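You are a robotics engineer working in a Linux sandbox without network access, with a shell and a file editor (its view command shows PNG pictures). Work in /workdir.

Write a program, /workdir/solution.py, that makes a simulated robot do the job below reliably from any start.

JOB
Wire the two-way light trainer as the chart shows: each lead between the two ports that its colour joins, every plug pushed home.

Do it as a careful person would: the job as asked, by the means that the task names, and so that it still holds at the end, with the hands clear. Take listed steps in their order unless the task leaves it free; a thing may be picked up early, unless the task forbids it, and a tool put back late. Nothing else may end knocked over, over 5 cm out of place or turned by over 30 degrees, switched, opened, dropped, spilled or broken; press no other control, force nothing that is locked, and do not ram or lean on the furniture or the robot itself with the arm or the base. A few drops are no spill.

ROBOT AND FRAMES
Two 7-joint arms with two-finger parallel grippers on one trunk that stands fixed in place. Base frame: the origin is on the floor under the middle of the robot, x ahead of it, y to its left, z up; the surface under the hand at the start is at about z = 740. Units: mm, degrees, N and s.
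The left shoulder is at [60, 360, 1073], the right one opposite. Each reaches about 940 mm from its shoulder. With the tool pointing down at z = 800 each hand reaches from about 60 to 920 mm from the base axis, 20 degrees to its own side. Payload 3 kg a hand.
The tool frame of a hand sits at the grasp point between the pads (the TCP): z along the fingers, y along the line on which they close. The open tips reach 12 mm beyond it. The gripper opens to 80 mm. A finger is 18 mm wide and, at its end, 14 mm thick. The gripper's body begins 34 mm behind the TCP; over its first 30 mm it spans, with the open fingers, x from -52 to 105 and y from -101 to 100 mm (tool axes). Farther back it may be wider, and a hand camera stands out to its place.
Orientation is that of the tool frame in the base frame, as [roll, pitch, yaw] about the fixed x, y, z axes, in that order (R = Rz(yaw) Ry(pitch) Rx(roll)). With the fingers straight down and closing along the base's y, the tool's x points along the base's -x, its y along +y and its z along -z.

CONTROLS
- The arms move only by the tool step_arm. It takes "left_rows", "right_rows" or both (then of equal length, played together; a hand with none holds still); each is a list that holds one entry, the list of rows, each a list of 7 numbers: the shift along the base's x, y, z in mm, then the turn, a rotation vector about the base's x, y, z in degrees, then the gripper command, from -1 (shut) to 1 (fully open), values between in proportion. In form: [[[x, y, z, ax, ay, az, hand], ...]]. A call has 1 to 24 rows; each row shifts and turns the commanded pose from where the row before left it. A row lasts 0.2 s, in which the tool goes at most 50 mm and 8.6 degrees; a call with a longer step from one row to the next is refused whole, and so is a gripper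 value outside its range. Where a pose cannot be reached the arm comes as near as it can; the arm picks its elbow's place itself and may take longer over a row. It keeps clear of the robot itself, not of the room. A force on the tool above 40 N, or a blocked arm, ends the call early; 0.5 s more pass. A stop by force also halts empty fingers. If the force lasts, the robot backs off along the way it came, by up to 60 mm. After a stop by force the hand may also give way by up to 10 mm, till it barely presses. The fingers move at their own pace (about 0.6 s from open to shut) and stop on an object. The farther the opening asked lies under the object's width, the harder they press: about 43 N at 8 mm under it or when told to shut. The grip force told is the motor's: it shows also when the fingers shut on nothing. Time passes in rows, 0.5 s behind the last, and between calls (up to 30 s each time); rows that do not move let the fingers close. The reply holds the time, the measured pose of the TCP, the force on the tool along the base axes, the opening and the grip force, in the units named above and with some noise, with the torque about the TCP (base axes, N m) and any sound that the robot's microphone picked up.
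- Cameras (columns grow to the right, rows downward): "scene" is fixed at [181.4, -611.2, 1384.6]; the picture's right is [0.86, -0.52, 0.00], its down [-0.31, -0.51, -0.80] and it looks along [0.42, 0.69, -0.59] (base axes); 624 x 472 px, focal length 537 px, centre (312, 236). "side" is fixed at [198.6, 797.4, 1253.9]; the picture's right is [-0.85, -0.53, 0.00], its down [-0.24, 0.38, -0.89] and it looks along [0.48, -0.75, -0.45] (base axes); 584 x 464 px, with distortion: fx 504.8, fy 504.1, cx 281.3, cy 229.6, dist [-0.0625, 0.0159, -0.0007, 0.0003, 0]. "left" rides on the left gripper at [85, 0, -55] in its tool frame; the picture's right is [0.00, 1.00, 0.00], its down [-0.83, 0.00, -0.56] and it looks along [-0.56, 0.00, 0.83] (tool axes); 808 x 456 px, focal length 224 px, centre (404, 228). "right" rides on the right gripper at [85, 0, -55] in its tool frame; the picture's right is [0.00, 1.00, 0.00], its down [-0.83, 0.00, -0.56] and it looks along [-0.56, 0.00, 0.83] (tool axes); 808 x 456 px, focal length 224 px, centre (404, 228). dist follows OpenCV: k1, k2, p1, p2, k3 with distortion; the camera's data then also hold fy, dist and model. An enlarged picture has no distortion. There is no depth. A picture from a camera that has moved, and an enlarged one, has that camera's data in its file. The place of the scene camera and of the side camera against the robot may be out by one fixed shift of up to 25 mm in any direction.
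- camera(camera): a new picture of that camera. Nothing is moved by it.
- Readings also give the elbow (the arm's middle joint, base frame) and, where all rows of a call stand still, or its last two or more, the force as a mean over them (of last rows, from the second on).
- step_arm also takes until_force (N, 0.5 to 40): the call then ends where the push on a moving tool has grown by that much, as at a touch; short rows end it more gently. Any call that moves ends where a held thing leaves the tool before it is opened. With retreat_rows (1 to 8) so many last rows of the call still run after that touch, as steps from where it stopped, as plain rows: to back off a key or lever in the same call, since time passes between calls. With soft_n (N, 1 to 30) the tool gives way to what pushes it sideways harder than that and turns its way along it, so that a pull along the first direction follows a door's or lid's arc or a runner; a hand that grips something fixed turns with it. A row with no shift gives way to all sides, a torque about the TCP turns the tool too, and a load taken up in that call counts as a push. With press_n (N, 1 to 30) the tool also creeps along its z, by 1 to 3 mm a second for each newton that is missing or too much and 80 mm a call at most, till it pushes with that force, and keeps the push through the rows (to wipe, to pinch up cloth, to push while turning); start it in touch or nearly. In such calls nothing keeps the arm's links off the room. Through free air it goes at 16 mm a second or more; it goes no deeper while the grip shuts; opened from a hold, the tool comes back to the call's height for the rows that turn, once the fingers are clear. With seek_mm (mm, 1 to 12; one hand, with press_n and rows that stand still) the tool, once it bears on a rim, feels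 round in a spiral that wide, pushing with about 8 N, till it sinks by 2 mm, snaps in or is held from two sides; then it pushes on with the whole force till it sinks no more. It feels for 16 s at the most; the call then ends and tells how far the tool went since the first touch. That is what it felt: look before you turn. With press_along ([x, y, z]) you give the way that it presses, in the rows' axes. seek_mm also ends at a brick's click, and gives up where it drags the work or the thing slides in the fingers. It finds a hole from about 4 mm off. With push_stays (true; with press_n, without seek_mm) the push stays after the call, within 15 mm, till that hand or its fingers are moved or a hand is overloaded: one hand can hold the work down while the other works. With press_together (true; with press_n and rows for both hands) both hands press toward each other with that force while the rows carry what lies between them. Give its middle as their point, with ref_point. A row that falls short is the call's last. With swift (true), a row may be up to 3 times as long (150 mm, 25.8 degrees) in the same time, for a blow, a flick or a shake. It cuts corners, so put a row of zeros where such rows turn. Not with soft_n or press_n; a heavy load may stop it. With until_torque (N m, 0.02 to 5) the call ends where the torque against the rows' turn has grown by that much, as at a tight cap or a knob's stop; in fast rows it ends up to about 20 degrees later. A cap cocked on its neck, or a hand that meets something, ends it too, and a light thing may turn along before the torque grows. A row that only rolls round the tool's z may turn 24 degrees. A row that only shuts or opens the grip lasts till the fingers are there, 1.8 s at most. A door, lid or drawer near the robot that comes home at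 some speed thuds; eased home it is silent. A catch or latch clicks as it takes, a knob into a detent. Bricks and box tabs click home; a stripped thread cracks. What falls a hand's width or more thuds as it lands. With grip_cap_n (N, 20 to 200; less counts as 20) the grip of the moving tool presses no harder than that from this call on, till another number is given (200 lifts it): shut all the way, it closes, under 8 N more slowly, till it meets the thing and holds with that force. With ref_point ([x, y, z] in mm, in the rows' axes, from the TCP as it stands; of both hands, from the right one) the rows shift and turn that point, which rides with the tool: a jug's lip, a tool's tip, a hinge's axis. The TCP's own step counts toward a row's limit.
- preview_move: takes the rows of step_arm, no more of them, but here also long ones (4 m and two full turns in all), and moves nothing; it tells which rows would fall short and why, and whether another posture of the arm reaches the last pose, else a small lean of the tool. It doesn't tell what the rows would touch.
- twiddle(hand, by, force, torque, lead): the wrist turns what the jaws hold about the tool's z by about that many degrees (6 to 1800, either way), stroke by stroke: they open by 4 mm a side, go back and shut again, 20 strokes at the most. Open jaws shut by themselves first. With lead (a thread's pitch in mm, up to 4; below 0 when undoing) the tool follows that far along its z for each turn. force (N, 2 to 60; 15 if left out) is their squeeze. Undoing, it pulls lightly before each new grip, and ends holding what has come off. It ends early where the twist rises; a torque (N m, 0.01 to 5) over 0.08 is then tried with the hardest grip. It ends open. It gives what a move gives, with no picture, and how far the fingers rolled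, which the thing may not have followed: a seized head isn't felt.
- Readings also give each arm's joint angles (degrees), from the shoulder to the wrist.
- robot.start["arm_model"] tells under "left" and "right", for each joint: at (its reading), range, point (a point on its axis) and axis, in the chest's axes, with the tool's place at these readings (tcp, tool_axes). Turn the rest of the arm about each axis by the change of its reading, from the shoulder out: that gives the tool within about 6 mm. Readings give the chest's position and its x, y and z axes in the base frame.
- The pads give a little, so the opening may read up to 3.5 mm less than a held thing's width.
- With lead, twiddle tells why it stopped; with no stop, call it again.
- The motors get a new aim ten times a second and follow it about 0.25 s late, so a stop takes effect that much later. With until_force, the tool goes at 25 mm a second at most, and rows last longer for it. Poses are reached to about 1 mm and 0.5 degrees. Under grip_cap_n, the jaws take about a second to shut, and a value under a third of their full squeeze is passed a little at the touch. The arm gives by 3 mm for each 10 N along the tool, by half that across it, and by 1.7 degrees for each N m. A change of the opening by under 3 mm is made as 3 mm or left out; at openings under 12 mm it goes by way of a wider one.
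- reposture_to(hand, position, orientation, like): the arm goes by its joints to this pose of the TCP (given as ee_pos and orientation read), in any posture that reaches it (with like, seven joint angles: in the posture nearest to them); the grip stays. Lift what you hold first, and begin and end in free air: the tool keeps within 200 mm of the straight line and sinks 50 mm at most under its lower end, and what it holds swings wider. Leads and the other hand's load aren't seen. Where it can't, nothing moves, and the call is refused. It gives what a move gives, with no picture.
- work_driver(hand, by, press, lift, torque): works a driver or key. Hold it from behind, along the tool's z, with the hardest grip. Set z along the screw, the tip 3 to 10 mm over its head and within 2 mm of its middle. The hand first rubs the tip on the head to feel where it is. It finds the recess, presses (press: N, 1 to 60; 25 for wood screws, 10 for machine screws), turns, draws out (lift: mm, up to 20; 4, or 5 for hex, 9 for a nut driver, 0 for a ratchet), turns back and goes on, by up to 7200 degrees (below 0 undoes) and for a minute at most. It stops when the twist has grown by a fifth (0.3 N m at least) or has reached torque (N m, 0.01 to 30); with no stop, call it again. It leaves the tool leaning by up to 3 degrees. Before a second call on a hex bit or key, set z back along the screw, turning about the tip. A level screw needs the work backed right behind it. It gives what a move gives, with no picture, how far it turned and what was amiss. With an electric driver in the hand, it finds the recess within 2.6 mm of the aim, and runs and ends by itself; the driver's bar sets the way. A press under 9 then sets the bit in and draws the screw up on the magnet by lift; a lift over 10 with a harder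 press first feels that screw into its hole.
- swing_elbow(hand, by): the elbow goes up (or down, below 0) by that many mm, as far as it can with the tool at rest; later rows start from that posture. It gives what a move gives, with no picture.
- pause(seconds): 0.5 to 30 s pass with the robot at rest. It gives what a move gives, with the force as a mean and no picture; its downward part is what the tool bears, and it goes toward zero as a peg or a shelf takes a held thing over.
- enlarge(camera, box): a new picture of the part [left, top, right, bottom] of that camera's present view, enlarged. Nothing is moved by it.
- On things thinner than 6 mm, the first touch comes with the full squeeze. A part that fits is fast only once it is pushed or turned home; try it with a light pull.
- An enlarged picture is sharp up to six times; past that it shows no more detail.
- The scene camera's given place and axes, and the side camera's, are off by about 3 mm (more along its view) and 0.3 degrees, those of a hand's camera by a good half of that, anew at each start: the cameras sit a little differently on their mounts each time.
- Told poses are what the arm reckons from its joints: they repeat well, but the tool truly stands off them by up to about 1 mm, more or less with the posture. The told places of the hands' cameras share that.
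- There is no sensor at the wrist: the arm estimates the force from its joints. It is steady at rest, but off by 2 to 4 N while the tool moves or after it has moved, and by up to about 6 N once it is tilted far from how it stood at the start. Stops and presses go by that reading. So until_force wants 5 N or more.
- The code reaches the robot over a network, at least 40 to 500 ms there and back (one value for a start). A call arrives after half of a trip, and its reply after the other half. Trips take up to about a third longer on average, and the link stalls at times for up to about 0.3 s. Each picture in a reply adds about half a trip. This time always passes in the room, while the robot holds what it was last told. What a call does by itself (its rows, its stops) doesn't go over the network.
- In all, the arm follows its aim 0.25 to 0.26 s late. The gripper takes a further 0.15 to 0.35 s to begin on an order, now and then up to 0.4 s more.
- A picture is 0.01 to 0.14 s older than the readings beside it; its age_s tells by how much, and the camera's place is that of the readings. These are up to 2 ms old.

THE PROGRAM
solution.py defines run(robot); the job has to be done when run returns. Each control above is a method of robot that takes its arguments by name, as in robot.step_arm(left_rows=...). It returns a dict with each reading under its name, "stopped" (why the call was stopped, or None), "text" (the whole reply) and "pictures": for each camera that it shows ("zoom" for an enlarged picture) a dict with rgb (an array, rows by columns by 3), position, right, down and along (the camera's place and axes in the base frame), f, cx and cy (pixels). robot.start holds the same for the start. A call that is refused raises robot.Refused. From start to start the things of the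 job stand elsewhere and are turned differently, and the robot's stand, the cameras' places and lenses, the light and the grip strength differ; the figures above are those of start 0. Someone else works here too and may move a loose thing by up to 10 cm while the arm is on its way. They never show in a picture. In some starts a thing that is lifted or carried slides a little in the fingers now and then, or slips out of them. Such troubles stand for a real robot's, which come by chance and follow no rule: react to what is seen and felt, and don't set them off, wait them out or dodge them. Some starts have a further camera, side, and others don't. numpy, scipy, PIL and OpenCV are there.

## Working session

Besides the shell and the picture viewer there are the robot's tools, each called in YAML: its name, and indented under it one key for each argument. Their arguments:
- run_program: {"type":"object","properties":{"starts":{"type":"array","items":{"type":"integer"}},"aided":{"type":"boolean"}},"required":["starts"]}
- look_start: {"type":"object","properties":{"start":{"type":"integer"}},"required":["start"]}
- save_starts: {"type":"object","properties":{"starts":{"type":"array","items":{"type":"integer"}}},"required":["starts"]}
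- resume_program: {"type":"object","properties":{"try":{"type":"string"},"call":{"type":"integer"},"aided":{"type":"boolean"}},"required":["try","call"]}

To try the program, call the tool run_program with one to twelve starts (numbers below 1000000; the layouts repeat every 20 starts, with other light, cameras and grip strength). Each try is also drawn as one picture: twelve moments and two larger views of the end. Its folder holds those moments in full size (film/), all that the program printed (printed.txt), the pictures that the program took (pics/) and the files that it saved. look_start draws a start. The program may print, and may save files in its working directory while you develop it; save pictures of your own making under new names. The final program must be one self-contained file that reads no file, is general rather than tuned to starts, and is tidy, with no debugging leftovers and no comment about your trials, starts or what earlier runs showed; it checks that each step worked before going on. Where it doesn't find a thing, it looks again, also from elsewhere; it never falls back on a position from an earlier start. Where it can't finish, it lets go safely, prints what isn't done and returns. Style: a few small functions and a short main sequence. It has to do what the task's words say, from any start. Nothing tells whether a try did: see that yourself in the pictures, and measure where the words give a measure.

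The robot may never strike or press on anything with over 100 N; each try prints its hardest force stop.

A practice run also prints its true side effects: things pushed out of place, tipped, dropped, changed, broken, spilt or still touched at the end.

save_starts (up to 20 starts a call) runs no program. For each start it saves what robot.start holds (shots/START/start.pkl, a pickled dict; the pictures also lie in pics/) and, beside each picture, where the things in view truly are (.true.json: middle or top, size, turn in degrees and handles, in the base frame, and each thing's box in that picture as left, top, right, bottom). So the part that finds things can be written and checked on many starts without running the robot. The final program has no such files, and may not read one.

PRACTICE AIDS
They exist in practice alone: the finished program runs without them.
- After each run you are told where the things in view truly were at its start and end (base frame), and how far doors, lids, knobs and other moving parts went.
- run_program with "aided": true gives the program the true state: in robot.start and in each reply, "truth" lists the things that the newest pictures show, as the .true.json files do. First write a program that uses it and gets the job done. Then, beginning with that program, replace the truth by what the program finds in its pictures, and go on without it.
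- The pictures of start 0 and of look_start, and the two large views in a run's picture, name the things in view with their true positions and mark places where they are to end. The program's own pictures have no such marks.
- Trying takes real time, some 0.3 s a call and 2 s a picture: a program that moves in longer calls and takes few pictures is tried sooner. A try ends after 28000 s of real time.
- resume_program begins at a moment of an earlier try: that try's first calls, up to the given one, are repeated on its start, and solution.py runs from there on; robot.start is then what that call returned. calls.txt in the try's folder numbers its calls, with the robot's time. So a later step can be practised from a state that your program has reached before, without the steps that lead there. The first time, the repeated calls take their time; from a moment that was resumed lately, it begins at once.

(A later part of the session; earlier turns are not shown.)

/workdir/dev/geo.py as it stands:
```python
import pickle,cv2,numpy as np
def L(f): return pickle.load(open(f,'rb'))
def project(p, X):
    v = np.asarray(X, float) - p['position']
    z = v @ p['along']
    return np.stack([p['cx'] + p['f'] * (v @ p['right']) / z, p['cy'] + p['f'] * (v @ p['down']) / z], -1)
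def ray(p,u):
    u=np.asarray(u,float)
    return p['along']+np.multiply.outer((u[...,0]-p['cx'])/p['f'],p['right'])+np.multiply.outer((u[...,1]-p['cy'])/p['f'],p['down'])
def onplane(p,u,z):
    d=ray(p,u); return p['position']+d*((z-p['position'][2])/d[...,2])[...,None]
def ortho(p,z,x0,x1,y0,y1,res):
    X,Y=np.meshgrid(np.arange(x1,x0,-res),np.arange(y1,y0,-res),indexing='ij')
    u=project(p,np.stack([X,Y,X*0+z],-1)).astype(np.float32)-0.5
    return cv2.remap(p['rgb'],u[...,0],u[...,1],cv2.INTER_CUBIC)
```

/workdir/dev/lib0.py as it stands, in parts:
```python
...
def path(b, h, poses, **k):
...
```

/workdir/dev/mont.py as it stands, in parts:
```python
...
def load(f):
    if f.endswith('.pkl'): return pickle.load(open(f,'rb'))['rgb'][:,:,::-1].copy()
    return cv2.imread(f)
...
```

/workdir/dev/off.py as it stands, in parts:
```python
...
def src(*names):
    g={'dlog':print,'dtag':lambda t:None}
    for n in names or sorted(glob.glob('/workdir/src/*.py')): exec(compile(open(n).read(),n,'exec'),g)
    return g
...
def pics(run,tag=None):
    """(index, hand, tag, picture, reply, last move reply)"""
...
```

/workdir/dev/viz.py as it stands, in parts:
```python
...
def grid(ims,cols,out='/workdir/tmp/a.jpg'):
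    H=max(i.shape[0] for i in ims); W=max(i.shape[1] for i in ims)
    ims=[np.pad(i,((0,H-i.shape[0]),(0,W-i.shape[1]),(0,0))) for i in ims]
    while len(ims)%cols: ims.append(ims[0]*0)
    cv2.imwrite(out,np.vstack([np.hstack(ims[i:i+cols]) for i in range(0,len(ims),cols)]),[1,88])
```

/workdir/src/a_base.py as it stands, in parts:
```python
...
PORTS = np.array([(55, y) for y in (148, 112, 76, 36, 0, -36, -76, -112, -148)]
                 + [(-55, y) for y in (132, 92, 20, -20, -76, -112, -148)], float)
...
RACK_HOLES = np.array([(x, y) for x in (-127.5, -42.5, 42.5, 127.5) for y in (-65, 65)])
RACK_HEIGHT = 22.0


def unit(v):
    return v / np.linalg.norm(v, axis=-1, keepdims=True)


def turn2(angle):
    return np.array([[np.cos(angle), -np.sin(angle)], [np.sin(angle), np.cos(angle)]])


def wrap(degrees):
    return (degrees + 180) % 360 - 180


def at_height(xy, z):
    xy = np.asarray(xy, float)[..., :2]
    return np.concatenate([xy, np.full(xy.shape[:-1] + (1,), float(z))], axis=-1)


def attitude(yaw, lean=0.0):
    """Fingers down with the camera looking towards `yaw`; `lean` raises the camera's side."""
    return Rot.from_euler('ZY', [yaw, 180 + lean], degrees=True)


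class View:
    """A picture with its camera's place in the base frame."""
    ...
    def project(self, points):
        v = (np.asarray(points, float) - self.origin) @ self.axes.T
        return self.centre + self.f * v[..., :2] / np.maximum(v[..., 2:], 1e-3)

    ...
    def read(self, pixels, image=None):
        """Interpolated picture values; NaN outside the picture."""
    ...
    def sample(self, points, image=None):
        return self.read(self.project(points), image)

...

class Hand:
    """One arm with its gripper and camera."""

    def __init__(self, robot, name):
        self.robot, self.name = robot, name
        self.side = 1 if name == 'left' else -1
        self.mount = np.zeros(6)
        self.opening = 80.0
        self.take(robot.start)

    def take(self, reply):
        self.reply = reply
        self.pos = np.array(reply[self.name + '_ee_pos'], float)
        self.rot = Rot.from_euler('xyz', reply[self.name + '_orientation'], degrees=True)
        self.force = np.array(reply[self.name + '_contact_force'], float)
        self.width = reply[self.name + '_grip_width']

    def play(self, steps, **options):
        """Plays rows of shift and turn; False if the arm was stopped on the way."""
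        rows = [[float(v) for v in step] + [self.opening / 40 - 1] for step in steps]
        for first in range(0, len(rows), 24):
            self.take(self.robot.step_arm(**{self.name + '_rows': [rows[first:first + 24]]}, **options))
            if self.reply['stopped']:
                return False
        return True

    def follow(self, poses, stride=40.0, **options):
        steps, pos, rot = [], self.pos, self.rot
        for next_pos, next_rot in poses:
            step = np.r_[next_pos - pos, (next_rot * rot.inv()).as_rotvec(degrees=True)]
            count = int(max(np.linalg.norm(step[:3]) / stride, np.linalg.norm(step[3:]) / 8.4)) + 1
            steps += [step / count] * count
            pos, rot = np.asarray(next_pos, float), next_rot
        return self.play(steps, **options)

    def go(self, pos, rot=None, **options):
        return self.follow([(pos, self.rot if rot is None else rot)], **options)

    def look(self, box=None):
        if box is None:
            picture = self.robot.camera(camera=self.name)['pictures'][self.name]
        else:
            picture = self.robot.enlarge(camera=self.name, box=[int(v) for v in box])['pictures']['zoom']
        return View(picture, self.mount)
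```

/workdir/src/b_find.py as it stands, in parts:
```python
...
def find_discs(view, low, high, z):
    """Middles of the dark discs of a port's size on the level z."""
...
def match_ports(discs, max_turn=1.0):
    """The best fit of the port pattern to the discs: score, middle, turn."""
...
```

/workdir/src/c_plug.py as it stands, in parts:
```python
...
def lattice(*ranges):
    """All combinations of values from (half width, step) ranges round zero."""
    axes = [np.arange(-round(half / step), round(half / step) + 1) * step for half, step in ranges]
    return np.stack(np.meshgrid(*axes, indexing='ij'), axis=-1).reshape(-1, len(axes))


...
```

```bash
cd /workdir && cat src/c_plug.py dev/rec.py dev/off.py dev/viz.py dev/mont.py dev/e7.py; ls runs dev tmp
```

```text
# ---------------------------------------------------------------- a plug's pose from its outline

PIN = 18.0          # the pin's length; a plug's foot is where the pin leaves its barrel
BARREL = 32.0
GRIP_HEIGHT = 29.0  # the grasp point above the foot


def contour(start, end, count):
    """Points of a plug's outline and their neighbours, as (height above foot, radius, angle)."""
    steps = (np.arange(count)[:, None] + 0.5) / count
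    points = np.stack([np.add(start, np.subtract(end, start) * (steps + k * 0.01)) for k in (0, 1)])
    return np.concatenate([points, points * [1, 1, -1]], axis=1)


FOOT_LINE = np.concatenate([contour((0, 6, 0), (0, 6, 86), 9), contour((0, 6, 86), (4, 6, 86), 3),
                            contour((6, 5.5, 86), (13, 5.5, 86), 5)], axis=1)
SIDE_LINE = contour((13, 5.5, 86), (28, 5.5, 86), 8)
TOP_LINE = contour((31, 6, 90), (31, 6, 135), 4)
TIP_LINE = np.concatenate([contour((-18, 0.6, 0), (-18, 0.6, 32), 1), contour((-18, 0.6, 32), (-16, 2, 32), 2),
                           contour((-16, 2, 32), (-16, 2, 88), 3), contour((-16, 2, 88), (-14, 2, 88), 2)], axis=1)
PIN_LINE = contour((-14, 2, 88), (-9, 2, 88), 3)


def edge_map(view, blur):
    """Per pixel, the tensor of the colour contrast across any direction."""
    smooth = cv2.GaussianBlur(view.rgb, (0, 0), blur)
    level = cv2.GaussianBlur(view.rgb, (0, 0), 6 * blur) + 25
    down, right = (g * blur / level for g in np.gradient(smooth, axis=(0, 1)))
    return np.dstack([(right * right).mean(axis=2), (right * down).mean(axis=2), (down * down).mean(axis=2)])


def trace(view, line, foot, axis):
    """Pixels and normals of an outline for plugs with the given feet and axes."""
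    foot, axis = np.broadcast_arrays(foot, axis)
    across = unit(np.cross(axis, view.origin - foot))
    frame = np.stack([axis, np.cross(across, axis), across], axis=-2)
    height, radius, angle = line.reshape(-1, 3).T
    local = np.c_[height, radius * np.cos(np.radians(angle)), radius * np.sin(np.radians(angle))]
    pixels, beside = np.split(view.project(foot[..., None, :] + local @ frame), 2, axis=-2)
    return pixels, unit(beside - pixels)[..., ::-1] * [1, -1]


def edge_score(view, edges, line, foot, axis):
    """How well the outline lies on edges of the picture: 0 to 1."""
    pixels, normals = trace(view, line, foot, axis)
    xx, xy, yy = np.moveaxis(np.nan_to_num(view.read(pixels, edges)), -1, 0)
    nx, ny = np.moveaxis(normals, -1, 0)
    contrast = np.sqrt(np.maximum(xx * nx * nx + 2 * xy * nx * ny + yy * ny * ny, 0))
    return (contrast / (contrast + 0.08)).mean(axis=-1)


def lattice(*ranges):
    """All combinations of values from (half width, step) ranges round zero."""
    axes = [np.arange(-round(half / step), round(half / step) + 1) * step for half, step in ranges]
    return np.stack(np.meshgrid(*axes, indexing='ij'), axis=-1).reshape(-1, len(axes))


def fit_held_plug(views, foot, axis, closing, wide=True):
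    """Tip, axis and quality of the plug between the fingers, starting from a guess in the last view.

    All views are of the same part of one hand's picture, so the plug stands still in them.
    `closing` is the direction along which the fingers close.
    """
    view = views[-1]
    coarse, fine = ([edge_map(v, blur) for v in views] for blur in (2.2, 1.2))
    sight = unit(foot - view.origin)
    across = unit(np.cross(closing, sight))
    front = np.cross(axis, closing)
    front *= np.sign(front @ -sight)

    def pose(q):
        # The plug swings about the nearest point of its foot's rim, which the picture pins best.
        swing = np.radians(q[..., 3:4])
        leaned = unit(np.cos(swing) * axis + np.sin(swing) * front + np.radians(q[..., 4:5]) * closing)
        rim = foot + 6 * front + q[..., :3] @ np.array([across, sight, closing])
        return rim - 6 * (np.cos(swing) * front - np.sin(swing) * axis), leaned

    def improve(q, edges, lines, *ranges):
        trials = q + lattice(*ranges)
        score = sum(weight * edge_score(view, e, line, *pose(trials)) for e in edges for line, weight in lines)
        return trials[score.argmax()], score.max() / len(edges)

    still = (0, 1)
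    barrel, ends = [(FOOT_LINE, 1)], [(TIP_LINE, 0.6), (PIN_LINE, 0.1), (TOP_LINE, 0.3)]
    q, _ = improve(np.zeros(5), [np.minimum.reduce(coarse) if False else coarse[-1]], barrel, (13 if wide else 4, 0.4), (15 if wide else 6, 3), (2, 0.4), still, still)
    q, _ = improve(q, coarse, barrel, (0.4, 0.2), (4, 1), (0.4, 0.2), still, (2, 2))
    q, _ = improve(q, coarse, ends, still, still, still, (24 if wide else 8, 0.5), (2, 1))
    for scale in (1, 0.4):
        q, quality = improve(q, fine, barrel, (0.2 * scale, 0.1 * scale), (2 * scale, 0.5 * scale), (0.2 * scale, 0.1 * scale), still, still)
        q, sureness = improve(q, fine, ends, still, still, still, (2 * scale, 0.25 * scale), (scale, 0.25 * scale))
    foot, axis = pose(q)
    return foot - PIN * axis, axis, quality, sureness, q


# ---- development recorder
import pickle as _pickle, time as _time
class _Rec:
    def __init__(self, robot):
        self._r = robot; self.Refused = robot.Refused; self.start = robot.start; self.calls = []; self.tag = ''
        self.calls.append(('start', {}, self._slim(robot.start), ''))
    def _slim(self, r):
        r = dict(r); r['pictures'] = {c: {k: v for k, v in p.items() if k != 'rgb'} for c, p in r.get('pictures', {}).items()}
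        return r
    def __getattr__(self, name):
        f = getattr(self._r, name)
        def call(**k):
            r = f(**k); self.calls.append((name, k, self._slim(r), self.tag)); return r
        return call
_LOG = []
_REC = [None]
def dlog(*a):
    s = ' '.join(np.array2string(x, precision=2, suppress_small=True, max_line_width=999) if isinstance(x, np.ndarray) else (f'{x:.2f}' if isinstance(x, float) else str(x)) for x in a)
    r = _REC[0]
    clock = next((c[2]['clock'] for c in reversed(r.calls) if 'clock' in c[2]), 0) if r else 0
    _LOG.append(f'[{len(r.calls) - 1 if r else 0} {clock}] ' + s)
def dtag(t):
    if _REC[0]: _REC[0].tag = t
_run = run
def run(robot):
    r = _REC[0] = _Rec(robot); _LOG.clear()
    try:
        _run(r)
    except Exception:
        import traceback; dlog(traceback.format_exc()); print(traceback.format_exc()[-600:])
    finally:
        _pickle.dump(r.calls, open('calls.pkl', 'wb')); open('log.txt', 'w').write('\n'.join(_LOG) + '\n')
import pickle,glob,cv2,numpy as np,sys,os
np.set_printoptions(precision=2,suppress=True,linewidth=200)
def src(*names):
    g={'dlog':print,'dtag':lambda t:None}
    for n in names or sorted(glob.glob('/workdir/src/*.py')): exec(compile(open(n).read(),n,'exec'),g)
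    return g
def calls(run): return pickle.load(open(f'/workdir/runs/{run}/calls.pkl','rb'))
def pics(run,tag=None):
    """(index, hand, tag, picture, reply, last move reply)"""
    out=[]; last=None
    files=sorted((f for f in glob.glob(f'/workdir/runs/{run}/pics/*.png') if not os.path.basename(f).startswith('000_')),key=lambda f:int(os.path.basename(f).split('_')[0]))
    C=calls(run); idx=[i for i,c in enumerate(C) if c[0] in('camera','enlarge')]; files=dict(zip(idx[::-1],files[::-1]))
    for i,(name,k,r,t) in enumerate(C):
        if 'left_ee_pos' in r and name not in('camera','enlarge'): last=r
        if name in('camera','enlarge') and (tag is None or t.startswith(tag)):
            c,p=next(iter(r['pictures'].items())); p=dict(p)
            f=files[i]; assert f.endswith(c+'.png')
            if not os.path.exists(f): continue
            p['rgb']=cv2.imread(f)[:,:,::-1].copy()
            out.append((i,k['camera'],t,p,r,last))
    return out
import cv2,numpy as np
def overlay(g,v,tip,axis,lines=('FOOT_LINE','TIP_LINE','PIN_LINE','TOP_LINE'),half=90,k=1.5,text=''):
    im=cv2.resize(v.rgb[:,:,::-1],None,fx=k,fy=k,interpolation=cv2.INTER_CUBIC).clip(0,255); im=(255*(im/255.)**0.7).astype(np.uint8)
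    for n in lines:
        px,_=g['trace'](v,g[n],tip+18*axis,axis)
        for u in px*k: cv2.circle(im,(int(u[0]*4-2),int(u[1]*4-2)),5,(0,255,255) if True else 0,-1,cv2.LINE_AA,2)
    c=int(np.clip(v.project(tip+30*axis)[0],half,v.rgb.shape[1]-half)*k); im=im[:,c-int(half*k):c+int(half*k)].copy()
    for i,t in enumerate(text.split('|')): cv2.putText(im,t,(2,14+15*i),0,0.45,(255,0,255),1)
    return im
def grid(ims,cols,out='/workdir/tmp/a.jpg'):
    H=max(i.shape[0] for i in ims); W=max(i.shape[1] for i in ims)
    ims=[np.pad(i,((0,H-i.shape[0]),(0,W-i.shape[1]),(0,0))) for i in ims]
    while len(ims)%cols: ims.append(ims[0]*0)
    cv2.imwrite(out,np.vstack([np.hstack(ims[i:i+cols]) for i in range(0,len(ims),cols)]),[1,88])
import sys,pickle,cv2,numpy as np
def load(f):
    if f.endswith('.pkl'): return pickle.load(open(f,'rb'))['rgb'][:,:,::-1].copy()
    return cv2.imread(f)
def mont(files,cols=2,w=800,out='tmp/m.jpg',gamma=0.8):
    ims=[]
    for f in files:
        im=load(f) if isinstance(f,str) else f
        im=cv2.resize(im,(w,int(round(im.shape[0]*w/im.shape[1]))),interpolation=cv2.INTER_AREA if w<im.shape[1] else cv2.INTER_CUBIC)
        im=(255*(im/255.)**gamma).astype(np.uint8)
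        if isinstance(f,str): cv2.putText(im,f.split('/')[-1][:-4],(4,16),0,0.55,(0,255,255),1)
        ims.append(im)
    H=max(i.shape[0] for i in ims)
    ims=[np.pad(i,((0,H-i.shape[0]),(0,0),(0,0))) for i in ims]
    while len(ims)%cols: ims.append(ims[0]*0)
    cv2.imwrite(out,np.vstack([np.hstack(ims[i:i+cols]) for i in range(0,len(ims),cols)]),[1,90])
if __name__=='__main__':
    mont(sys.argv[3:],int(sys.argv[1]),int(sys.argv[2]))
def run(robot):
    r = Hand(robot, 'right'); r.opening = 28
    for k in range(7):
        robot.enlarge(camera='scene', box=[330, 270, 530, 450]); r.look([250, 230, 560, 456])
        r.go(r.pos + 12 * UP, stride=12)
        dlog(r.pos, r.force, [(x['centre'], x['tilt']) for x in r.reply['truth'] if x['name'] == 'blue plug'])
dev:
e1.py
e2.py
e3.py
e4.py
e5.py
e6.py
e7.py
geo.py
lib0.py
mont.py
off.py
rec.py
viz.py

runs:
002_start0
003_start0
004_start0
005_start0
006_start0
006_start1
006_start12
006_start8
007_start0
008_start0

tmp:
a.jpg
m.jpg
m_left_0.jpg
m_left_10.jpg
m_right_0.jpg
m_right_10.jpg
m_scene_0.jpg
m_scene_10.jpg
mont.py
t.py
t2.py
```

View /workdir/start0/pics/000_scene.png

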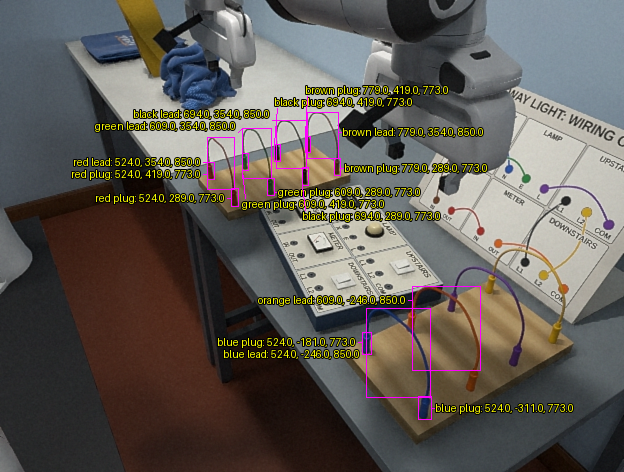

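View /workdir/tmp/a.jpg

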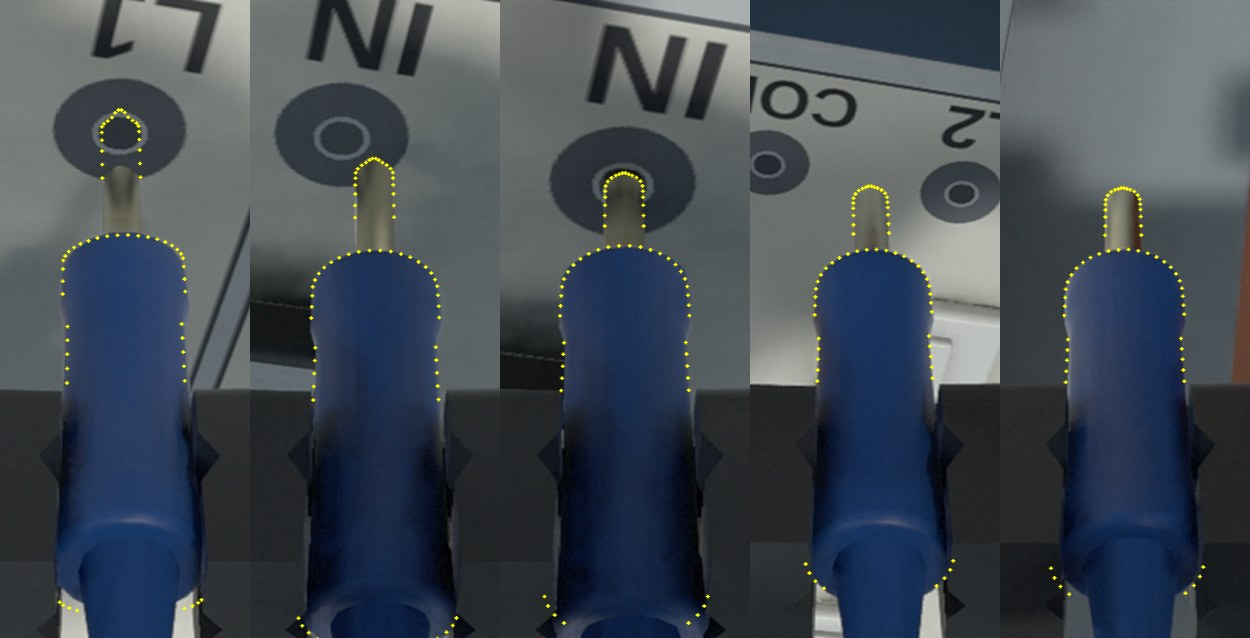

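```bash
cd /workdir && cat tmp/t.py; echo ------; cat tmp/t2.py; echo -----; cat dev/e6.py; cat dev/e5.py
```

```text
import sys,time; sys.path.insert(0,'dev')
from off import *; from viz import *
g=src(); globals().update(g)
m=np.array([-2.18,-0.44,-0.16,-0.07,-0.16,0.08])
L=lambda f:pickle.load(open(f,'rb'))
C=[(L(f'runs/{f}.pkl'),L(f'runs/{f}.pkl')['state']) for f in('004_start0/h4','005_start0/h1','005_start0/h2')]
C+=[(p,l) for i,h,t,p,r,l in pics('007_start0','own') if i in(12,18)]
ims=[]
for p,st in C:
    v=View(p,m); pos=np.array(st['right_ee_pos']); R=Rot.from_euler('xyz',st['right_orientation'],degrees=True)
    t0=time.time()
    tip,ax,a,b,q=fit_held_plug([v],pos-28*UP,UP,R.apply([0,1,0]))
    print(round(time.time()-t0,2),'tip',tip,'centre',tip+29*ax,'in tool',R.inv().apply(tip-pos),np.degrees(R.inv().apply(ax))[:2],round(a,2),round(b,2),[(x['centre'],x['tilt']) for x in st['truth'] if x['name']=='blue plug' and np.hypot(*(x['centre'][:2]-pos[:2]))<20])
    ims.append(overlay(g,v,tip,ax,k=1.4))
grid(ims,5)
------
import sys; sys.path.insert(0,'dev')
from geo import *
import json
ims=[]
np.set_printoptions(precision=2,suppress=True,linewidth=200)
res={}
for s in range(20):
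    d=L(f'shots/{s}/start.pkl')
    T=json.load(open(f'shots/{s}/pics/000_right.true.json'))['things'][0]['centre']
    x0,yc=T[0],T[1]-300
    for h,sg,names in(('left',1,'red green black brown'),('right',-1,'blue orange purple yellow')):
        p=d['pictures'][h]
        if s==8 and h=='left': continue
        o=ortho(p,762,x0-60,x0+320,yc+sg*300-130,yc+sg*300+130,1)
        if s in(0,1,4,15): ims.append(o[:,:,::-1])
        def col(X):
            u=project(p,X).astype(np.float32)-.5
            return np.median(cv2.remap(p['rgb'],u[None,:,0],u[None,:,1],1)[0],0)
        w=col(np.array([[x0+80+a,yc+b,780] for a in range(-70,70,5) for b in range(-120,120,5)],float))
        res.setdefault('white',[]).append(w)
        for k in range(3): res.setdefault('wood',[]).append(col(np.array([[x0+42+85*k+a,yc+sg*300+b,762] for a in range(-10,10,5) for b in range(-50,50,5)],float))/w*150)
        res.setdefault('table',[]).append(col(np.array([[x0-50+a,yc+b,740] for a in range(-10,10,5) for b in range(-300,300,5)],float))/w*150)
        for k,n in enumerate(names.split()):
            for e in(-65,65): res.setdefault(n,[]).append(col(np.array([[x0+85*k,yc+sg*300+e,z] for z in range(770,795,2)],float))/w*150)
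for k,v in res.items():
    v=np.array(v)+4; f=np.c_[np.log(v[:,0]/v[:,1]),np.log(v[:,1]/v[:,2]),np.log(v.max(1))]
    print(k,np.median(v,0),np.percentile(f,[10,50,90],axis=0).T.ravel())
cv2.imwrite('tmp/a.jpg',np.vstack([np.hstack(ims[:4]),np.hstack(ims[4:])]))
-----
def run(robot):
    l, r = [Hand(robot, n) for n in ('left', 'right')]
    A = np.array
    for k, lean in enumerate((0, 20)):
        r.opening = 28
        r.go(A([524, -311, 900.]), attitude(90, lean)); r.go(A([524, -311, 850.])); dtag('pre'); r.look([310, 130, 498, 236])
        r.go(A([524, -311, 790.]), stride=15); r.opening = 0; r.play([[0] * 6]); dtag('in'); r.look([337, 215, 471, 345])
        r.follow([(A([524, -311, 860.]), attitude(90, lean)), (A([450, -255, 870.]), attitude(45, lean)), (A([424, -181, 870.]), attitude(0, lean)), (A([480, -60, 880.]), attitude(0, lean))])
        def both(dist):
            cam = r.pos + A([0, dist, -25.]); R = attitude(-90, -56)
            l.go(cam - R.apply([85, 0, -55]), R)
            dtag('side'); v = l.look(); u = v.project(r.pos - 20 * UP); l.look([u[0] - 67, u[1] - 38, u[0] + 67, u[1] + 38])
            dtag('own'); r.look([337, 215, 471, 345]); r.look([337, 230, 471, 306])
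        if k == 0: l.go(A([480, 250, 1000.]), attitude(-70, -40))
        both(250)
        if k == 0:
            r.go(r.pos, attitude(90, lean)); both(170); l.go(l.pos + [0, 100, 0]); r.go(r.pos, attitude(0, lean))
        r.follow([(A([424, -181, 870.]), attitude(0, lean)), (A([450, -255, 870.]), attitude(45, lean)), (A([524, -311, 830.]), attitude(90, lean))])
        if k == 1: break
        r.go(A([524, -311, 790.]), until_force=10); dlog(r.reply['stopped'], r.pos, r.force)
        r.opening = 28; r.play([[0] * 6]); r.go(r.pos + 110 * UP)
def run(robot):
    hands = [Hand(robot, n) for n in ('left', 'right')]
    best = (0,)
    for h in hands:
        h.go(np.array([520, h.side * 260, 1080.]), attitude(0))
    for h in hands:
        dtag('over'); v = h.look()
        m = match_ports(find_discs(v, (350, -400), (950, 400), 780))
        dlog(m); best = max(best, m, key=lambda m: m[0])
    c = best[1]
    for h in hands:
        t = np.array([c[0], c[1] + h.side * 50, 940.])
        if h.side == 1:
            h.go(np.array([c[0] - 40, c[1] + 30, 1040.]), attitude(0, -25)); dtag('chart'); h.look(); h.look([220, 110, 590, 330])
        for yaw in (0, 90, 180):
            h.go(t, attitude(-h.side * yaw * 0.999)); dtag('cal'); h.look([140, 10, 668, 308])
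        h.go(np.array([c[0] + 20, c[1] + h.side * 330, 1000.]), attitude(-h.side * 90)); dtag('rack'); h.look(); h.look([190, 40, 618, 282])
        h.go(np.array([480, h.side * 400, 1080.]), attitude(0))
```

```bash
cd /workdir && cat > tmp/t.py <<'E'
import sys,time; sys.path.insert(0,'dev')
from off import *; from viz import *
ims=[]
for s in (0,1,8,12):
    P=pics(f'006_start{s}','chart')
    ims.append(P[-1][3]['rgb'][:,:,::-1])
grid(ims,2)
E
python3 tmp/t.py
```

```text
(no output)
```

View /workdir/tmp/a.jpg

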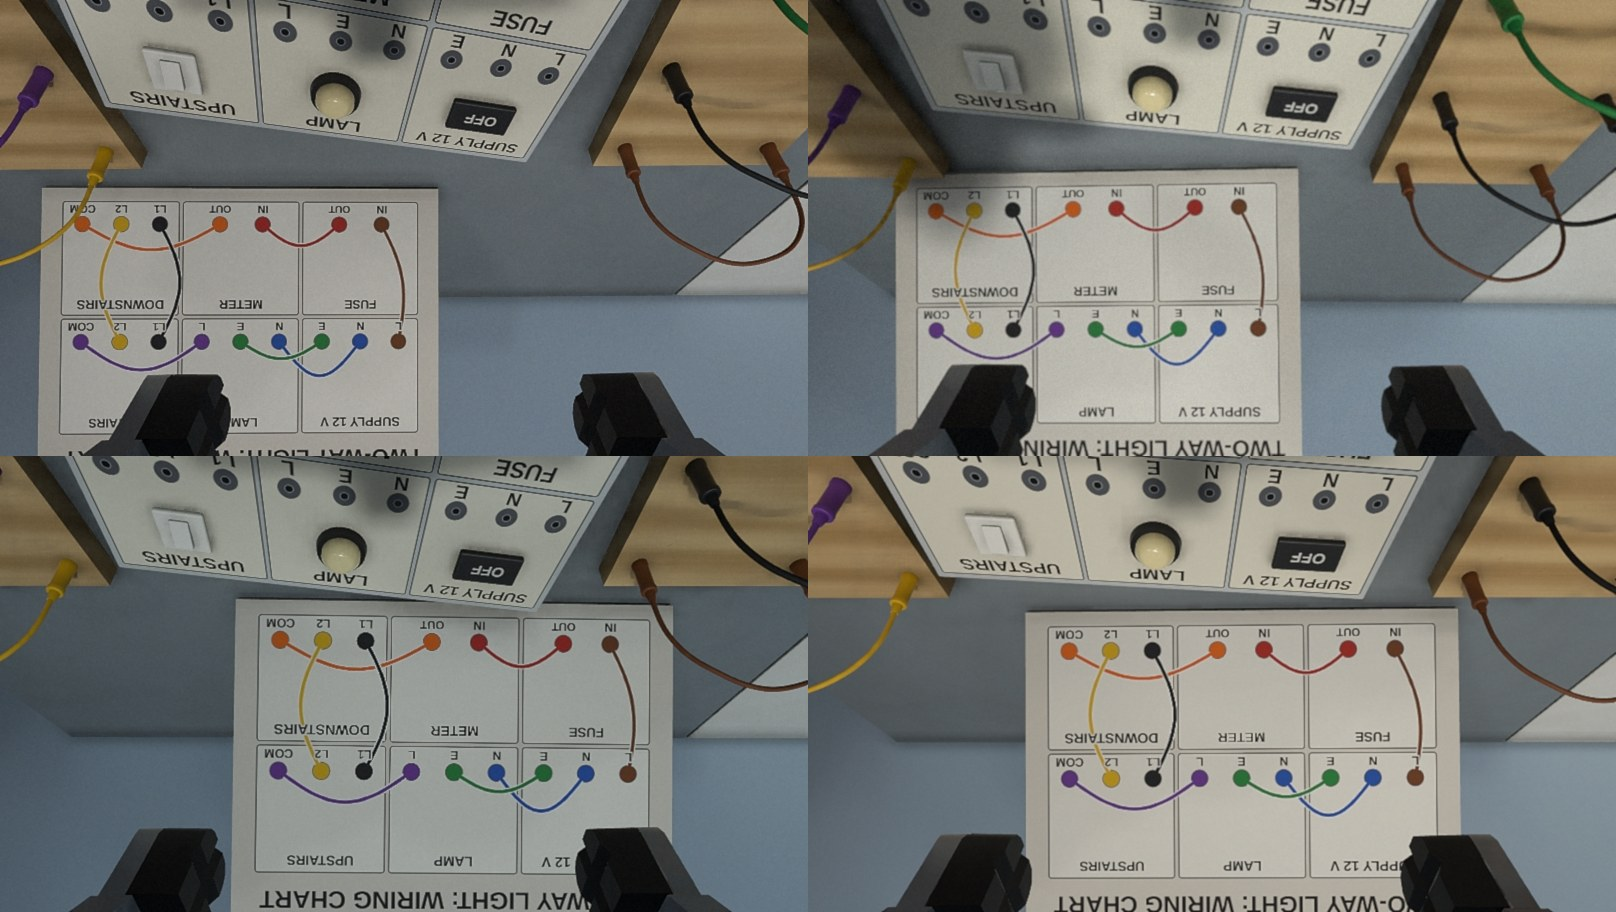

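```bash
cd /workdir && cat > tmp/t.py <<'E'
import sys,time; sys.path.insert(0,'dev')
from off import *; from viz import *
g=src(); globals().update(g)
def dots(view,r):
    low=np.log(view.rgb.min(axis=2)+10)
    k=cv2.getStructuringElement(cv2.MORPH_ELLIPSE,(2*int(r*0.6)+1,)*2)
    low=cv2.morphologyEx(cv2.GaussianBlur(low,(0,0),1),cv2.MORPH_CLOSE,k)
    s=cv2.GaussianBlur(low,(0,0),r*1.2)-cv2.GaussianBlur(low,(0,0),r*0.6)
    p=np.argwhere((s==ndimage.maximum_filter(s,int(2*r)))&(s>0.12))[:,::-1]+.5
    return p
def match(p):
    model=PORTS@[1j,1]; found=p@[1,1j]
    best=(0,)
    for a,b in((0,8),(9,15),(1,7),(10,14)):
        ratio=(found[None]-found[:,None])/(model[b]-model[a])
        for i,j in zip(*np.nonzero((abs(np.angle(ratio))<.4)&(abs(ratio)>.3)&(abs(ratio)<2))):
            q=found[i]+ratio[i,j]*(model-model[a]); d=abs(q[:,None]-found)
            sc=(1-np.minimum(d.min(1)/abs(ratio[i,j])/12,1)**2).sum()
            if sc>best[0]: best=(sc,d.argmin(1),d.min(1)/abs(ratio[i,j]))
    return best
for s in (0,1,8,12):
    P=pics(f'006_start{s}','chart'); v=View(P[-1][3]); p=dots(v,9); b=match(p)
    px=p[b[1]]
    O=[x for x in pics(f'006_start{s}','over')]
    def pts(q):
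        R=Rot.from_euler('ZYX',[q[3],q[4],q[5]],degrees=True)
        return q[:3]+R.apply(np.c_[0*PORTS[:,0],PORTS[:,1]*q[6],PORTS[:,0]*q[7]])
    for sc in (1.0,1.1):
        f=least_squares(lambda q:(v.project(pts(np.r_[q,sc,sc]))-px).ravel(),[850,0,840,0,30,0],loss='soft_l1')
        print(s,len(p),round(b[0],1),sc,f.x,f.fun.std().round(2))
    # lower edge of the sheet
    q=f.x
E
python3 tmp/t.py; for s in 0 1 8 12; do python3 -c "
import json;T=json.load(open('/workdir/shots/$s/pics/000_right.true.json'))['things'][0];print($s,T['name'],T['centre'])"; done
```

```text
0 62 15.9 1.0 [857.9  -67.08 859.73  -1.13  29.93  -0.38] 0.29
0 62 15.9 1.1 [897.13 -82.21 840.36  -1.13  29.93  -0.38] 0.29
1 66 15.9 1.0 [ 711.29 -199.66  854.87    2.6    29.61    0.51] 0.25
1 66 15.9 1.1 [ 748.94 -209.94  835.04    2.6    29.61    0.51] 0.25
8 60 16.0 1.0 [898.16  86.5  856.66  -1.11  30.02  -0.01] 0.3
8 60 16.0 1.1 [932.32  90.64 837.01  -1.11  30.02  -0.01] 0.3
12 61 16.0 1.0 [938.84   2.17 859.38   1.16  30.53   0.16] 0.28
12 61 16.0 1.1 [973.71   5.06 840.04   1.16  30.53   0.16] 0.28
0 red lead [524.0, 354.0, 850.0]
1 red lead [424.0, 154.0, 850.0]
8 red lead [574.0, 304.0, 850.0]
12 red lead [624.0, 254.0, 850.0]
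```

```bash
cd /workdir && cat >> tmp/t.py <<'E'
    for i,h,t,pp,r,l in O:
        o=View(pp); low=cv2.GaussianBlur(np.log(o.rgb.min(axis=2)+10),(0,0),1); res=[]
        for sc in np.arange(1.0,1.3,.005):
            f=least_squares(lambda q:(v.project(pts(np.r_[q,sc,sc]))-px).ravel(),f.x,loss='soft_l1')
            res.append((np.nanmean(o.sample(pts(np.r_[f.x,sc,sc]),low)),sc,f.x))
        b=min(res,key=lambda r:r[0]); print('   ',h,b)
    sc=1.15;f=least_squares(lambda q:(v.project(pts(np.r_[q,sc,sc]))-px).ravel(),f.x,loss='soft_l1'); q=f.x
    R=Rot.from_euler('ZYX',q[3:6],degrees=True)
    G=np.mgrid[-140:260:1.,-260:260:1.].transpose(1,2,0)[::-1,::-1]
    d=pickle.load(open(f'shots/{s}/start.pkl','rb'))
    W=q[:3]+R.apply(np.c_[0*G[...,0].ravel(),G[...,1].ravel(),G[...,0].ravel()]).reshape(G.shape[:2]+(3,))
    im=np.nan_to_num(View(O[0][3]).sample(W)).astype(np.uint8)[:,:,::-1].copy()
    im[::50,:8]=255; im[:8,10::50]=255
    globals().setdefault('ims',[]).append(im)
grid(ims,2)
E
python3 tmp/t.py
```

```text
0 62 15.9 1.0 [857.9  -67.08 859.73  -1.13  29.93  -0.38] 0.29
0 62 15.9 1.1 [897.13 -82.21 840.36  -1.13  29.93  -0.38] 0.29
    left (np.float32(4.0662346), np.float64(1.139999999999997), array([912.82, -88.26, 832.61,  -1.13,  29.93,  -0.38]))
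    right (np.float32(4.036013), np.float64(1.1249999999999973), array([906.94, -85.99, 835.52,  -1.13,  29.93,  -0.38]))
1 66 15.9 1.0 [ 711.29 -199.66  854.87    2.6    29.61    0.51] 0.25
1 66 15.9 1.1 [ 748.94 -209.94  835.04    2.6    29.61    0.51] 0.25
    left (np.float32(4.0891466), np.float64(1.1199999999999974), array([ 756.47, -211.99,  831.07,    2.6 ,   29.61,    0.51]))
    right (np.float32(4.2253532), np.float64(1.139999999999997), array([ 764.  , -214.05,  827.11,    2.6 ,   29.61,    0.51]))
8 60 16.0 1.0 [898.16  86.5  856.66  -1.11  30.02  -0.01] 0.3
8 60 16.0 1.1 [932.32  90.64 837.01  -1.11  30.02  -0.01] 0.3
    left (np.float32(3.9241009), np.float64(1.1299999999999972), array([942.57,  91.88, 831.12,  -1.11,  30.02,  -0.01]))
    right (np.float32(4.0869412), np.float64(1.1199999999999974), array([939.15,  91.46, 833.09,  -1.11,  30.02,  -0.01]))
12 61 16.0 1.0 [938.84   2.17 859.38   1.16  30.53   0.16] 0.28
12 61 16.0 1.1 [973.71   5.06 840.04   1.16  30.53   0.16] 0.28
    left (np.float32(4.208159), np.float64(1.139999999999997), array([987.65,   6.21, 832.3 ,   1.16,  30.53,   0.16]))
    right (np.float32(4.194236), np.float64(1.1499999999999968), array([991.14,   6.5 , 830.37,   1.16,  30.53,   0.16]))
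```

View /workdir/tmp/a.jpg

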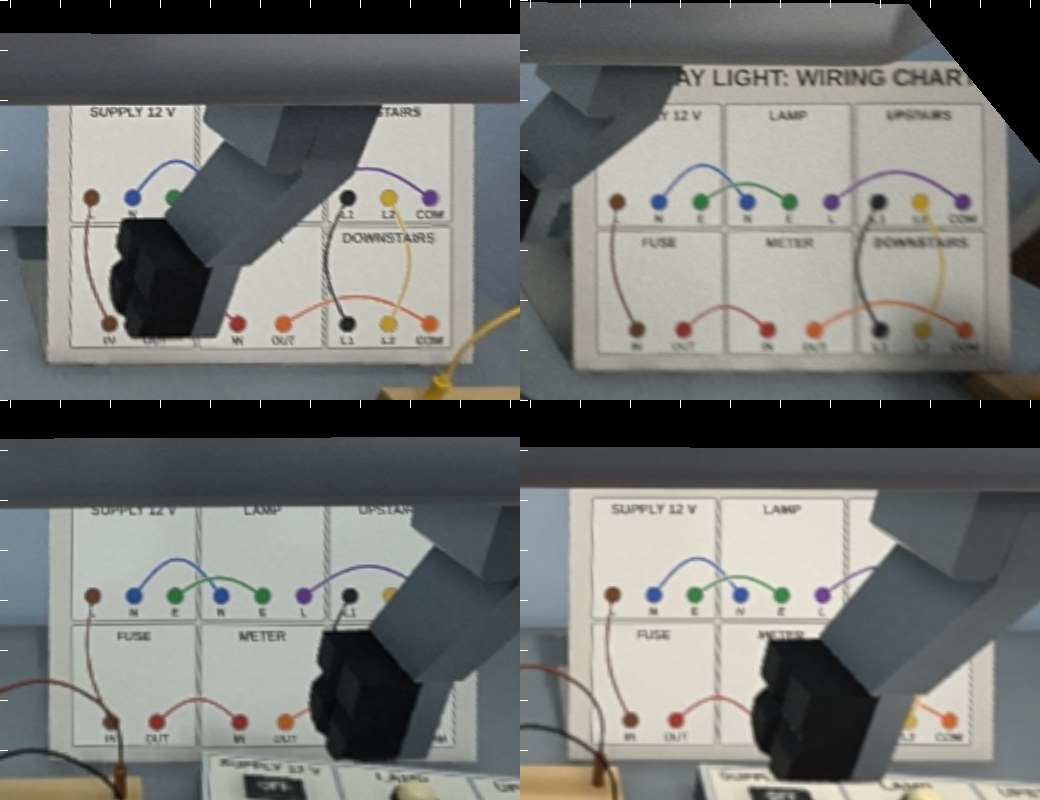

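```bash
cd /workdir
cat > tmp/t.py <<'E'
import sys,time,json; sys.path.insert(0,'dev')
from off import *
g=src(); globals().update(g)
d=pickle.load(open('shots/0/start.pkl','rb'))
print(json.dumps(d['arm_model']['right'])[:1500])
out={}
for s in range(20):
    d=pickle.load(open(f'shots/{s}/start.pkl','rb'))
    T=json.load(open(f'shots/{s}/pics/000_right.true.json'))['things'][0]['centre']; x0,yc=T[0],T[1]-300
    V={k:View(p) for k,p in d['pictures'].items()}
    best=max((match_ports(find_discs(V[k],(330,-400),(950,400),780)) for k in('left','right')),key=lambda m:m[0])
    Q=lattice((300,3),(350,3))+[900,yc]; bs=(-9,)
    for yaw in range(-12,13,3):
        R=Rot.from_euler('ZY',[yaw,30],degrees=True); L=R.apply(np.c_[0*PORTS[:,0],PORTS[:,1],PORTS[:,0]]*1.135)
        W=at_height(Q,830)[:,None]+L; sc=0
        for k in('left','right','scene'):
            low=np.log(V[k].rgb.min(axis=2)+10); e=cv2.GaussianBlur(low,(0,0),5)-cv2.GaussianBlur(low,(0,0),2)
            sc=sc+np.clip(np.nan_to_num(V[k].sample(W[::1],e)),-.3,.3).sum(1)
        if sc.max()>bs[0]: bs=(sc.max(),Q[sc.argmax()],yaw)
    out[s]=dict(x0=x0,yc=yc,trainer=np.r_[best[1],780,best[2]],chart=np.r_[bs[1],830,np.radians(bs[2])])
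    print(s,x0,yc,'tr',round(best[0],1),best[1]-[x0,yc],round(np.degrees(best[2]),1),'chart',round(float(bs[0]),1),bs[1]-[x0+255+52,yc],bs[2])
pickle.dump(out,open('dev/layouts.pkl','wb'))
E
python3 tmp/t.py; grep -h -m2 -A3 -i preview runs/00[23]*/printed.txt | cut -c1-600 | head; grep -n preview dev/*.py | head
```

```text
{"at": [12.17, -3.86, 4.93, 122.18, 0.36, 61.65, 16.91], "range": [[-164.0, 164.0], [-99.0, 99.0], [-164.0, 164.0], [6.0, 174.0], [-164.0, 164.0], [-33.0, 179.0], [-209.0, 119.0]], "point": [[60.0, -360.0, 0.0], [60.0, -360.0, 0.0], [39.2, -364.5, 315.3], [117.9, -340.3, 320.8], [478.5, -230.0, 211.1], [478.5, -230.0, 211.1], [562.8, -204.4, 104.2]], "axis": [[0.0, 0.0, 1.0], [-0.2109, 0.9775, 0.0], [-0.0658, -0.0142, 0.9977], [-0.294, 0.9558, -0.0058], [0.8421, 0.2561, -0.4747], [-0.2911, 0.9567, -0.0002], [0.0003, -0.0001, -1.0]], "slides": [false, false, false, false, false, false, false], "tcp": [562.8, -204.4, 4.2], "tool_axes": [[-1.0, -0.0003, -0.0003], [-0.0003, 1.0, -0.0001], [0.0003, -0.0001, -1.0]]}
0 524.0 54.0 tr 15.7 [80.66  3.15] -11.5 chart 11.3 [  87. -141.] 0
1 424.0 -146.0 tr 15.8 [51.26 19.66] -6.7 chart 11.7 [ 28. -66.] 3
2 524.0 54.0 tr 15.8 [54.85 -3.64] -7.2 chart 10.1 [ 96. -90.] -9
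3 574.0 -46.0 tr 15.8 [89.17 -6.05] -4.4 chart 7.4 [76. 51.] -6
4 424.0 -46.0 tr 15.8 [123.1   13.91] 4.0 chart 12.8 [94. 18.] 0
5 574.0 -96.0 tr 15.8 [74.02  4.87] -4.1 chart 13.7 [  85. -132.] -3
6 574.0 54.0 tr 15.8 [ 51.79 -10.61] -1.7 chart 9.6 [ 103. -123.] 12
7 474.0 -96.0 tr 15.9 [99.15  6.66] -12.8 chart 8.4 [ 77. -48.] 0
8 574.0 4.0 tr 15.9 [124.15   9.46] -8.8 chart 6.0 [76. 57.] 0
9 474.0 54.0 tr 15.8 [77.98  5.49] 8.4 chart 6.7 [98. 78.] 3
10 574.0 4.0 tr 15.9 [119.49  12.02] -4.1 chart 7.7 [ 85. -36.] 3
11 474.0 -46.0 tr 15.8 [79.74 20.94] -3.6 chart 10.7 [80. 21.] -3
12 624.0 -46.0 tr 15.9 [107.26 -12.  ] -4.2 chart 12.7 [59. 48.] 0
13 474.0 54.0 tr 15.9 [65.89 -3.49] -6.7 chart 7.2 [ 59. 111.] -9
14 574.0 -46.0 tr 15.9 [104.85   1.  ] 4.2 chart 12.2 [  73. -123.] 12
15 574.0 -46.0 tr 15.8 [126.48 -11.63] 6.7 chart 5.7 [  91. -102.] -6
16 524.0 -146.0 tr 15.9 [111.92 -22.12] -2.2 chart 11.6 [63. 99.] -9
17 474.0 -146.0 tr 15.9 [74.18 18.51] 0.6 chart 9.5 [ 92. -24.] -9
18 474.0 -96.0 tr 15.8 [90.59 -7.03] -1.9 chart 11.7 [101. -57.] -9
19 524.0 -96.0 tr 15.9 [58.27 13.47] 4.6 chart 7.5 [78. -9.] 9
```

```bash
cd /workdir && python3 - <<'E'
import re
a=open('src/a_base.py').read()
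i=a.index('class Hand:')
a=a[:i]+'''class Hand:
    """One arm with its gripper and camera."""

    def __init__(self, robot, name):
        self.robot, self.name = robot, name
        self.side = 1 if name == 'left' else -1
        self.shoulder = np.array(robot.start['arm_model'][name]['point'][0][:2]) + robot.start['chest position'][:2]
        self.mount = np.zeros(6)
        self.white = np.ones(3)
        self.opening = 80.0
        self.take(robot.start)

    def take(self, reply):
        self.reply = reply
        self.pos = np.array(reply[self.name + '_ee_pos'], float)
        self.rot = Rot.from_euler('xyz', reply[self.name + '_orientation'], degrees=True)
        self.force = np.array(reply[self.name + '_contact_force'], float)
        self.width = reply[self.name + '_grip_width']

    def yaw_for(self, pos, wrist):
        """The yaw at `pos` for that angle of the last joint."""
        return bearing(pos[..., :2] - self.shoulder) + self.side * wrist

    @property
    def yaw(self):
        """The present yaw, counted so that the wrist can turn straight on to any other."""
        middle = self.yaw_for(self.pos, np.mean(WRIST_ANGLES))
        return middle + wrap(bearing(self.rot.apply([0, 1, 0])) - 90 - middle)

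    @property
    def lean(self):
        return np.degrees(np.arcsin(self.rot.apply([1, 0, 0])[2]))

    def play(self, steps, **options):
        """Plays rows of shift and turn; False if the arm was stopped on the way."""
        rows = [[float(v) for v in step] + [self.opening / 40 - 1] for step in steps]
        for first in range(0, len(rows), 24):
            self.take(self.robot.step_arm(**{self.name + '_rows': [rows[first:first + 24]]}, **options))
            if self.reply['stopped']:
                return False
        return True

    def follow(self, poses, stride=40.0, **options):
        steps, pos, rot = [], self.pos, self.rot
        for next_pos, next_rot in poses:
            step = np.r_[next_pos - pos, (next_rot * rot.inv()).as_rotvec(degrees=True)]
            count = int(max(np.linalg.norm(step[:3]) / stride, np.linalg.norm(step[3:]) / 8.4)) + 1
            steps += [step / count] * count
            pos, rot = np.asarray(next_pos, float), next_rot
        return self.play(steps, **options)

    def go(self, pos, rot=None, **options):
        return self.follow([(pos, self.rot if rot is None else rot)], **options)

    def travel(self, pos, yaw, lean=0.0):
        """Goes to a pose above the leads: up, across and down."""
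        top = max(TRAVEL_Z, pos[2])
        first, last = np.r_[self.pos[:2], max(self.pos[2], TRAVEL_Z), self.yaw, self.lean], np.r_[pos[:2], top, yaw, lean]
        count = int(max(np.linalg.norm((last - first)[:3]) / 45, np.linalg.norm((last - first)[3:]) / 8.2)) + 1
        poses = [(q[:3], attitude(*q[3:])) for q in np.linspace(first, last, count + 1)]
        return self.follow(poses + [(pos, attitude(yaw, lean))], stride=46)

    def grip(self, opening):
        self.opening = opening
        self.play([np.zeros(6)])

    def look(self, box=None):
        if box is None:
            picture = self.robot.camera(camera=self.name)['pictures'][self.name]
        else:
            picture = self.robot.enlarge(camera=self.name, box=[int(v) for v in box])['pictures']['zoom']
        return View(picture, self.mount)

    def look_at(self, target, wrist, lean, distance, box):
        """Brings `target` into the part of the picture that the fingers leave free, and looks."""
        yaw = self.yaw_for(target, wrist) if wrist is not None else 0.0
        self.travel(target - attitude(yaw, lean).apply(CAMERA + distance * FREE_SIGHT), yaw, lean)
        return self.look(box)
'''
a=a.replace('''RACK_HEIGHT = 22.0
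''','''RACK_HEIGHT = 22.0

# The chart: an A3 sheet that leans back and shows the ports as dots.
CHART_SCALE = 1.135
CHART_HALF_WIDTH = 210.0

# The hand, in its own frame.
CAMERA = np.array([85.0, 0.0, -55.0])
FREE_SIGHT = np.array([-0.35, 0.0, 0.94])
WRIST_ANGLES = np.arange(-195.0, 106.0, 12.0)
TRAVEL_Z = 985.0


class Trouble(Exception):
    """A step did not work."""
''').replace('''def at_height(''','''def bearing(v):
    return np.degrees(np.arctan2(v[..., 1], v[..., 0]))


def at_height(''')
open('src/a_base.py','w').write(a)
E
python3 -c "
import pickle
d=pickle.load(open('/workdir/shots/0/start.pkl','rb')); print(list(d)); print(d['arm_model']['left']['range'][-1], d['arm_model']['left']['point'][0])
for s in range(0,20,3):
    d=pickle.load(open(f'/workdir/shots/{s}/start.pkl','rb')); print(d['chest position'],d['chest axes'][0],d['left_ee_pos'],d['left_orientation'],d['right_ee_pos'],list(d['pictures']))
print(d['truth'][:3] if 'truth' in d else open('/workdir/shots/0/pics/000_right.true.json').read()[:900])"
```

```text
['stopped', 'text', 'clock', 'left_ee_pos', 'left_orientation', 'left_contact_force', 'left_moment', 'left_grip_width', 'left_finger_force', 'left_joint angles', 'left_elbow', 'right_ee_pos', 'right_orientation', 'right_contact_force', 'right_moment', 'right_grip_width', 'right_finger_force', 'right_joint angles', 'right_elbow', 'chest position', 'chest axes', 'pictures', 'arm_model']
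[-209.0, 119.0] [60.0, 360.0, 0.0]
[0.0, 0.1, 1073.1] [1.0, 0.0004, 0.0] [513.3, 250.7, 1057.7] [-180.0, 0.1, 180.0] [562.9, -204.2, 1077.2] ['scene', 'right', 'left', 'side']
[-0.1, 0.1, 1073.0] [1.0, 0.0004, 0.0] [572.5, 197.4, 1076.9] [-180.0, -0.1, -179.9] [531.8, -245.7, 1057.4] ['scene', 'right', 'left', 'side']
[0.1, -0.0, 1073.1] [1.0, 0.0004, 0.0] [491.0, 351.9, 1042.6] [180.0, 0.1, -179.9] [531.5, -147.1, 1011.6] ['scene', 'right', 'left', 'side']
[-0.2, 0.0, 1073.0] [1.0, 0.0004, 0.0] [438.9, 290.2, 1095.8] [-180.0, 0.0, -179.9] [568.7, -154.8, 1031.4] ['scene', 'right', 'left', 'side']
[-0.0, 0.0, 1072.9] [1.0, 0.0004, 0.0] [518.2, 153.8, 1089.4] [-180.0, 0.0, 180.0] [637.6, -258.6, 1077.5] ['scene', 'right', 'left', 'side']
[0.1, 0.2, 1073.1] [1.0, 0.0004, 0.0] [615.8, 316.6, 1031.4] [-180.0, 0.0, -180.0] [577.3, -230.3, 1098.1] ['scene', 'right', 'left', 'side']
[0.0, 0.0, 1073.0] [1.0, 0.0004, 0.0] [484.8, 179.1, 1030.8] [180.0, 0.0, 180.0] [618.1, -305.4, 1108.1] ['scene', 'right', 'left', 'side']
{"time_s": 0.0, "things": [{"name": "red lead", "centre": [524.0, 354.0, 850.0], "corners": [[524.0, 419.0, 809.0], [524.0, 289.0, 809.0], [524.0, 289.0, 809.0], [524.0, 419.0, 809.0]], "top_z": 882.0, "box": [772, 118, 808, 126]}, {"name": "red plug", "centre": [524.0, 419.0, 773.0], "size": [12.0, 12.0, 58.0], "yaw": -90.0, "tilt": 0, "foot_top_z": [744.0, 802.0]}, {"name": "red plug", "centre": [524.0, 289.0, 773.0], "size": [12.0, 12.0, 58.0], "yaw": -90.0, "tilt": 0, "foot_top_z": [744.0, 802.0], "box": [732, 111, 775, 123]}, {"name": "green lead", "centre": [609.0, 354.0, 850.0], "corners": [[609.0, 419.0, 809.0], [609.0, 289.0, 809.0], [609.0, 289.0, 809.0], [609.0, 419.0, 809.0]], "top_z": 882.0, "box": [721, 179, 808, 202]}, {"name": "green plug", "centre":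 [609.0, 419.0, 773.0], "size": [12.0, 12.0, 58.0], "yaw": -90.0, "tilt": 0, "foot_top_z": [744.0, 802.0], "box": [766, 167,
```

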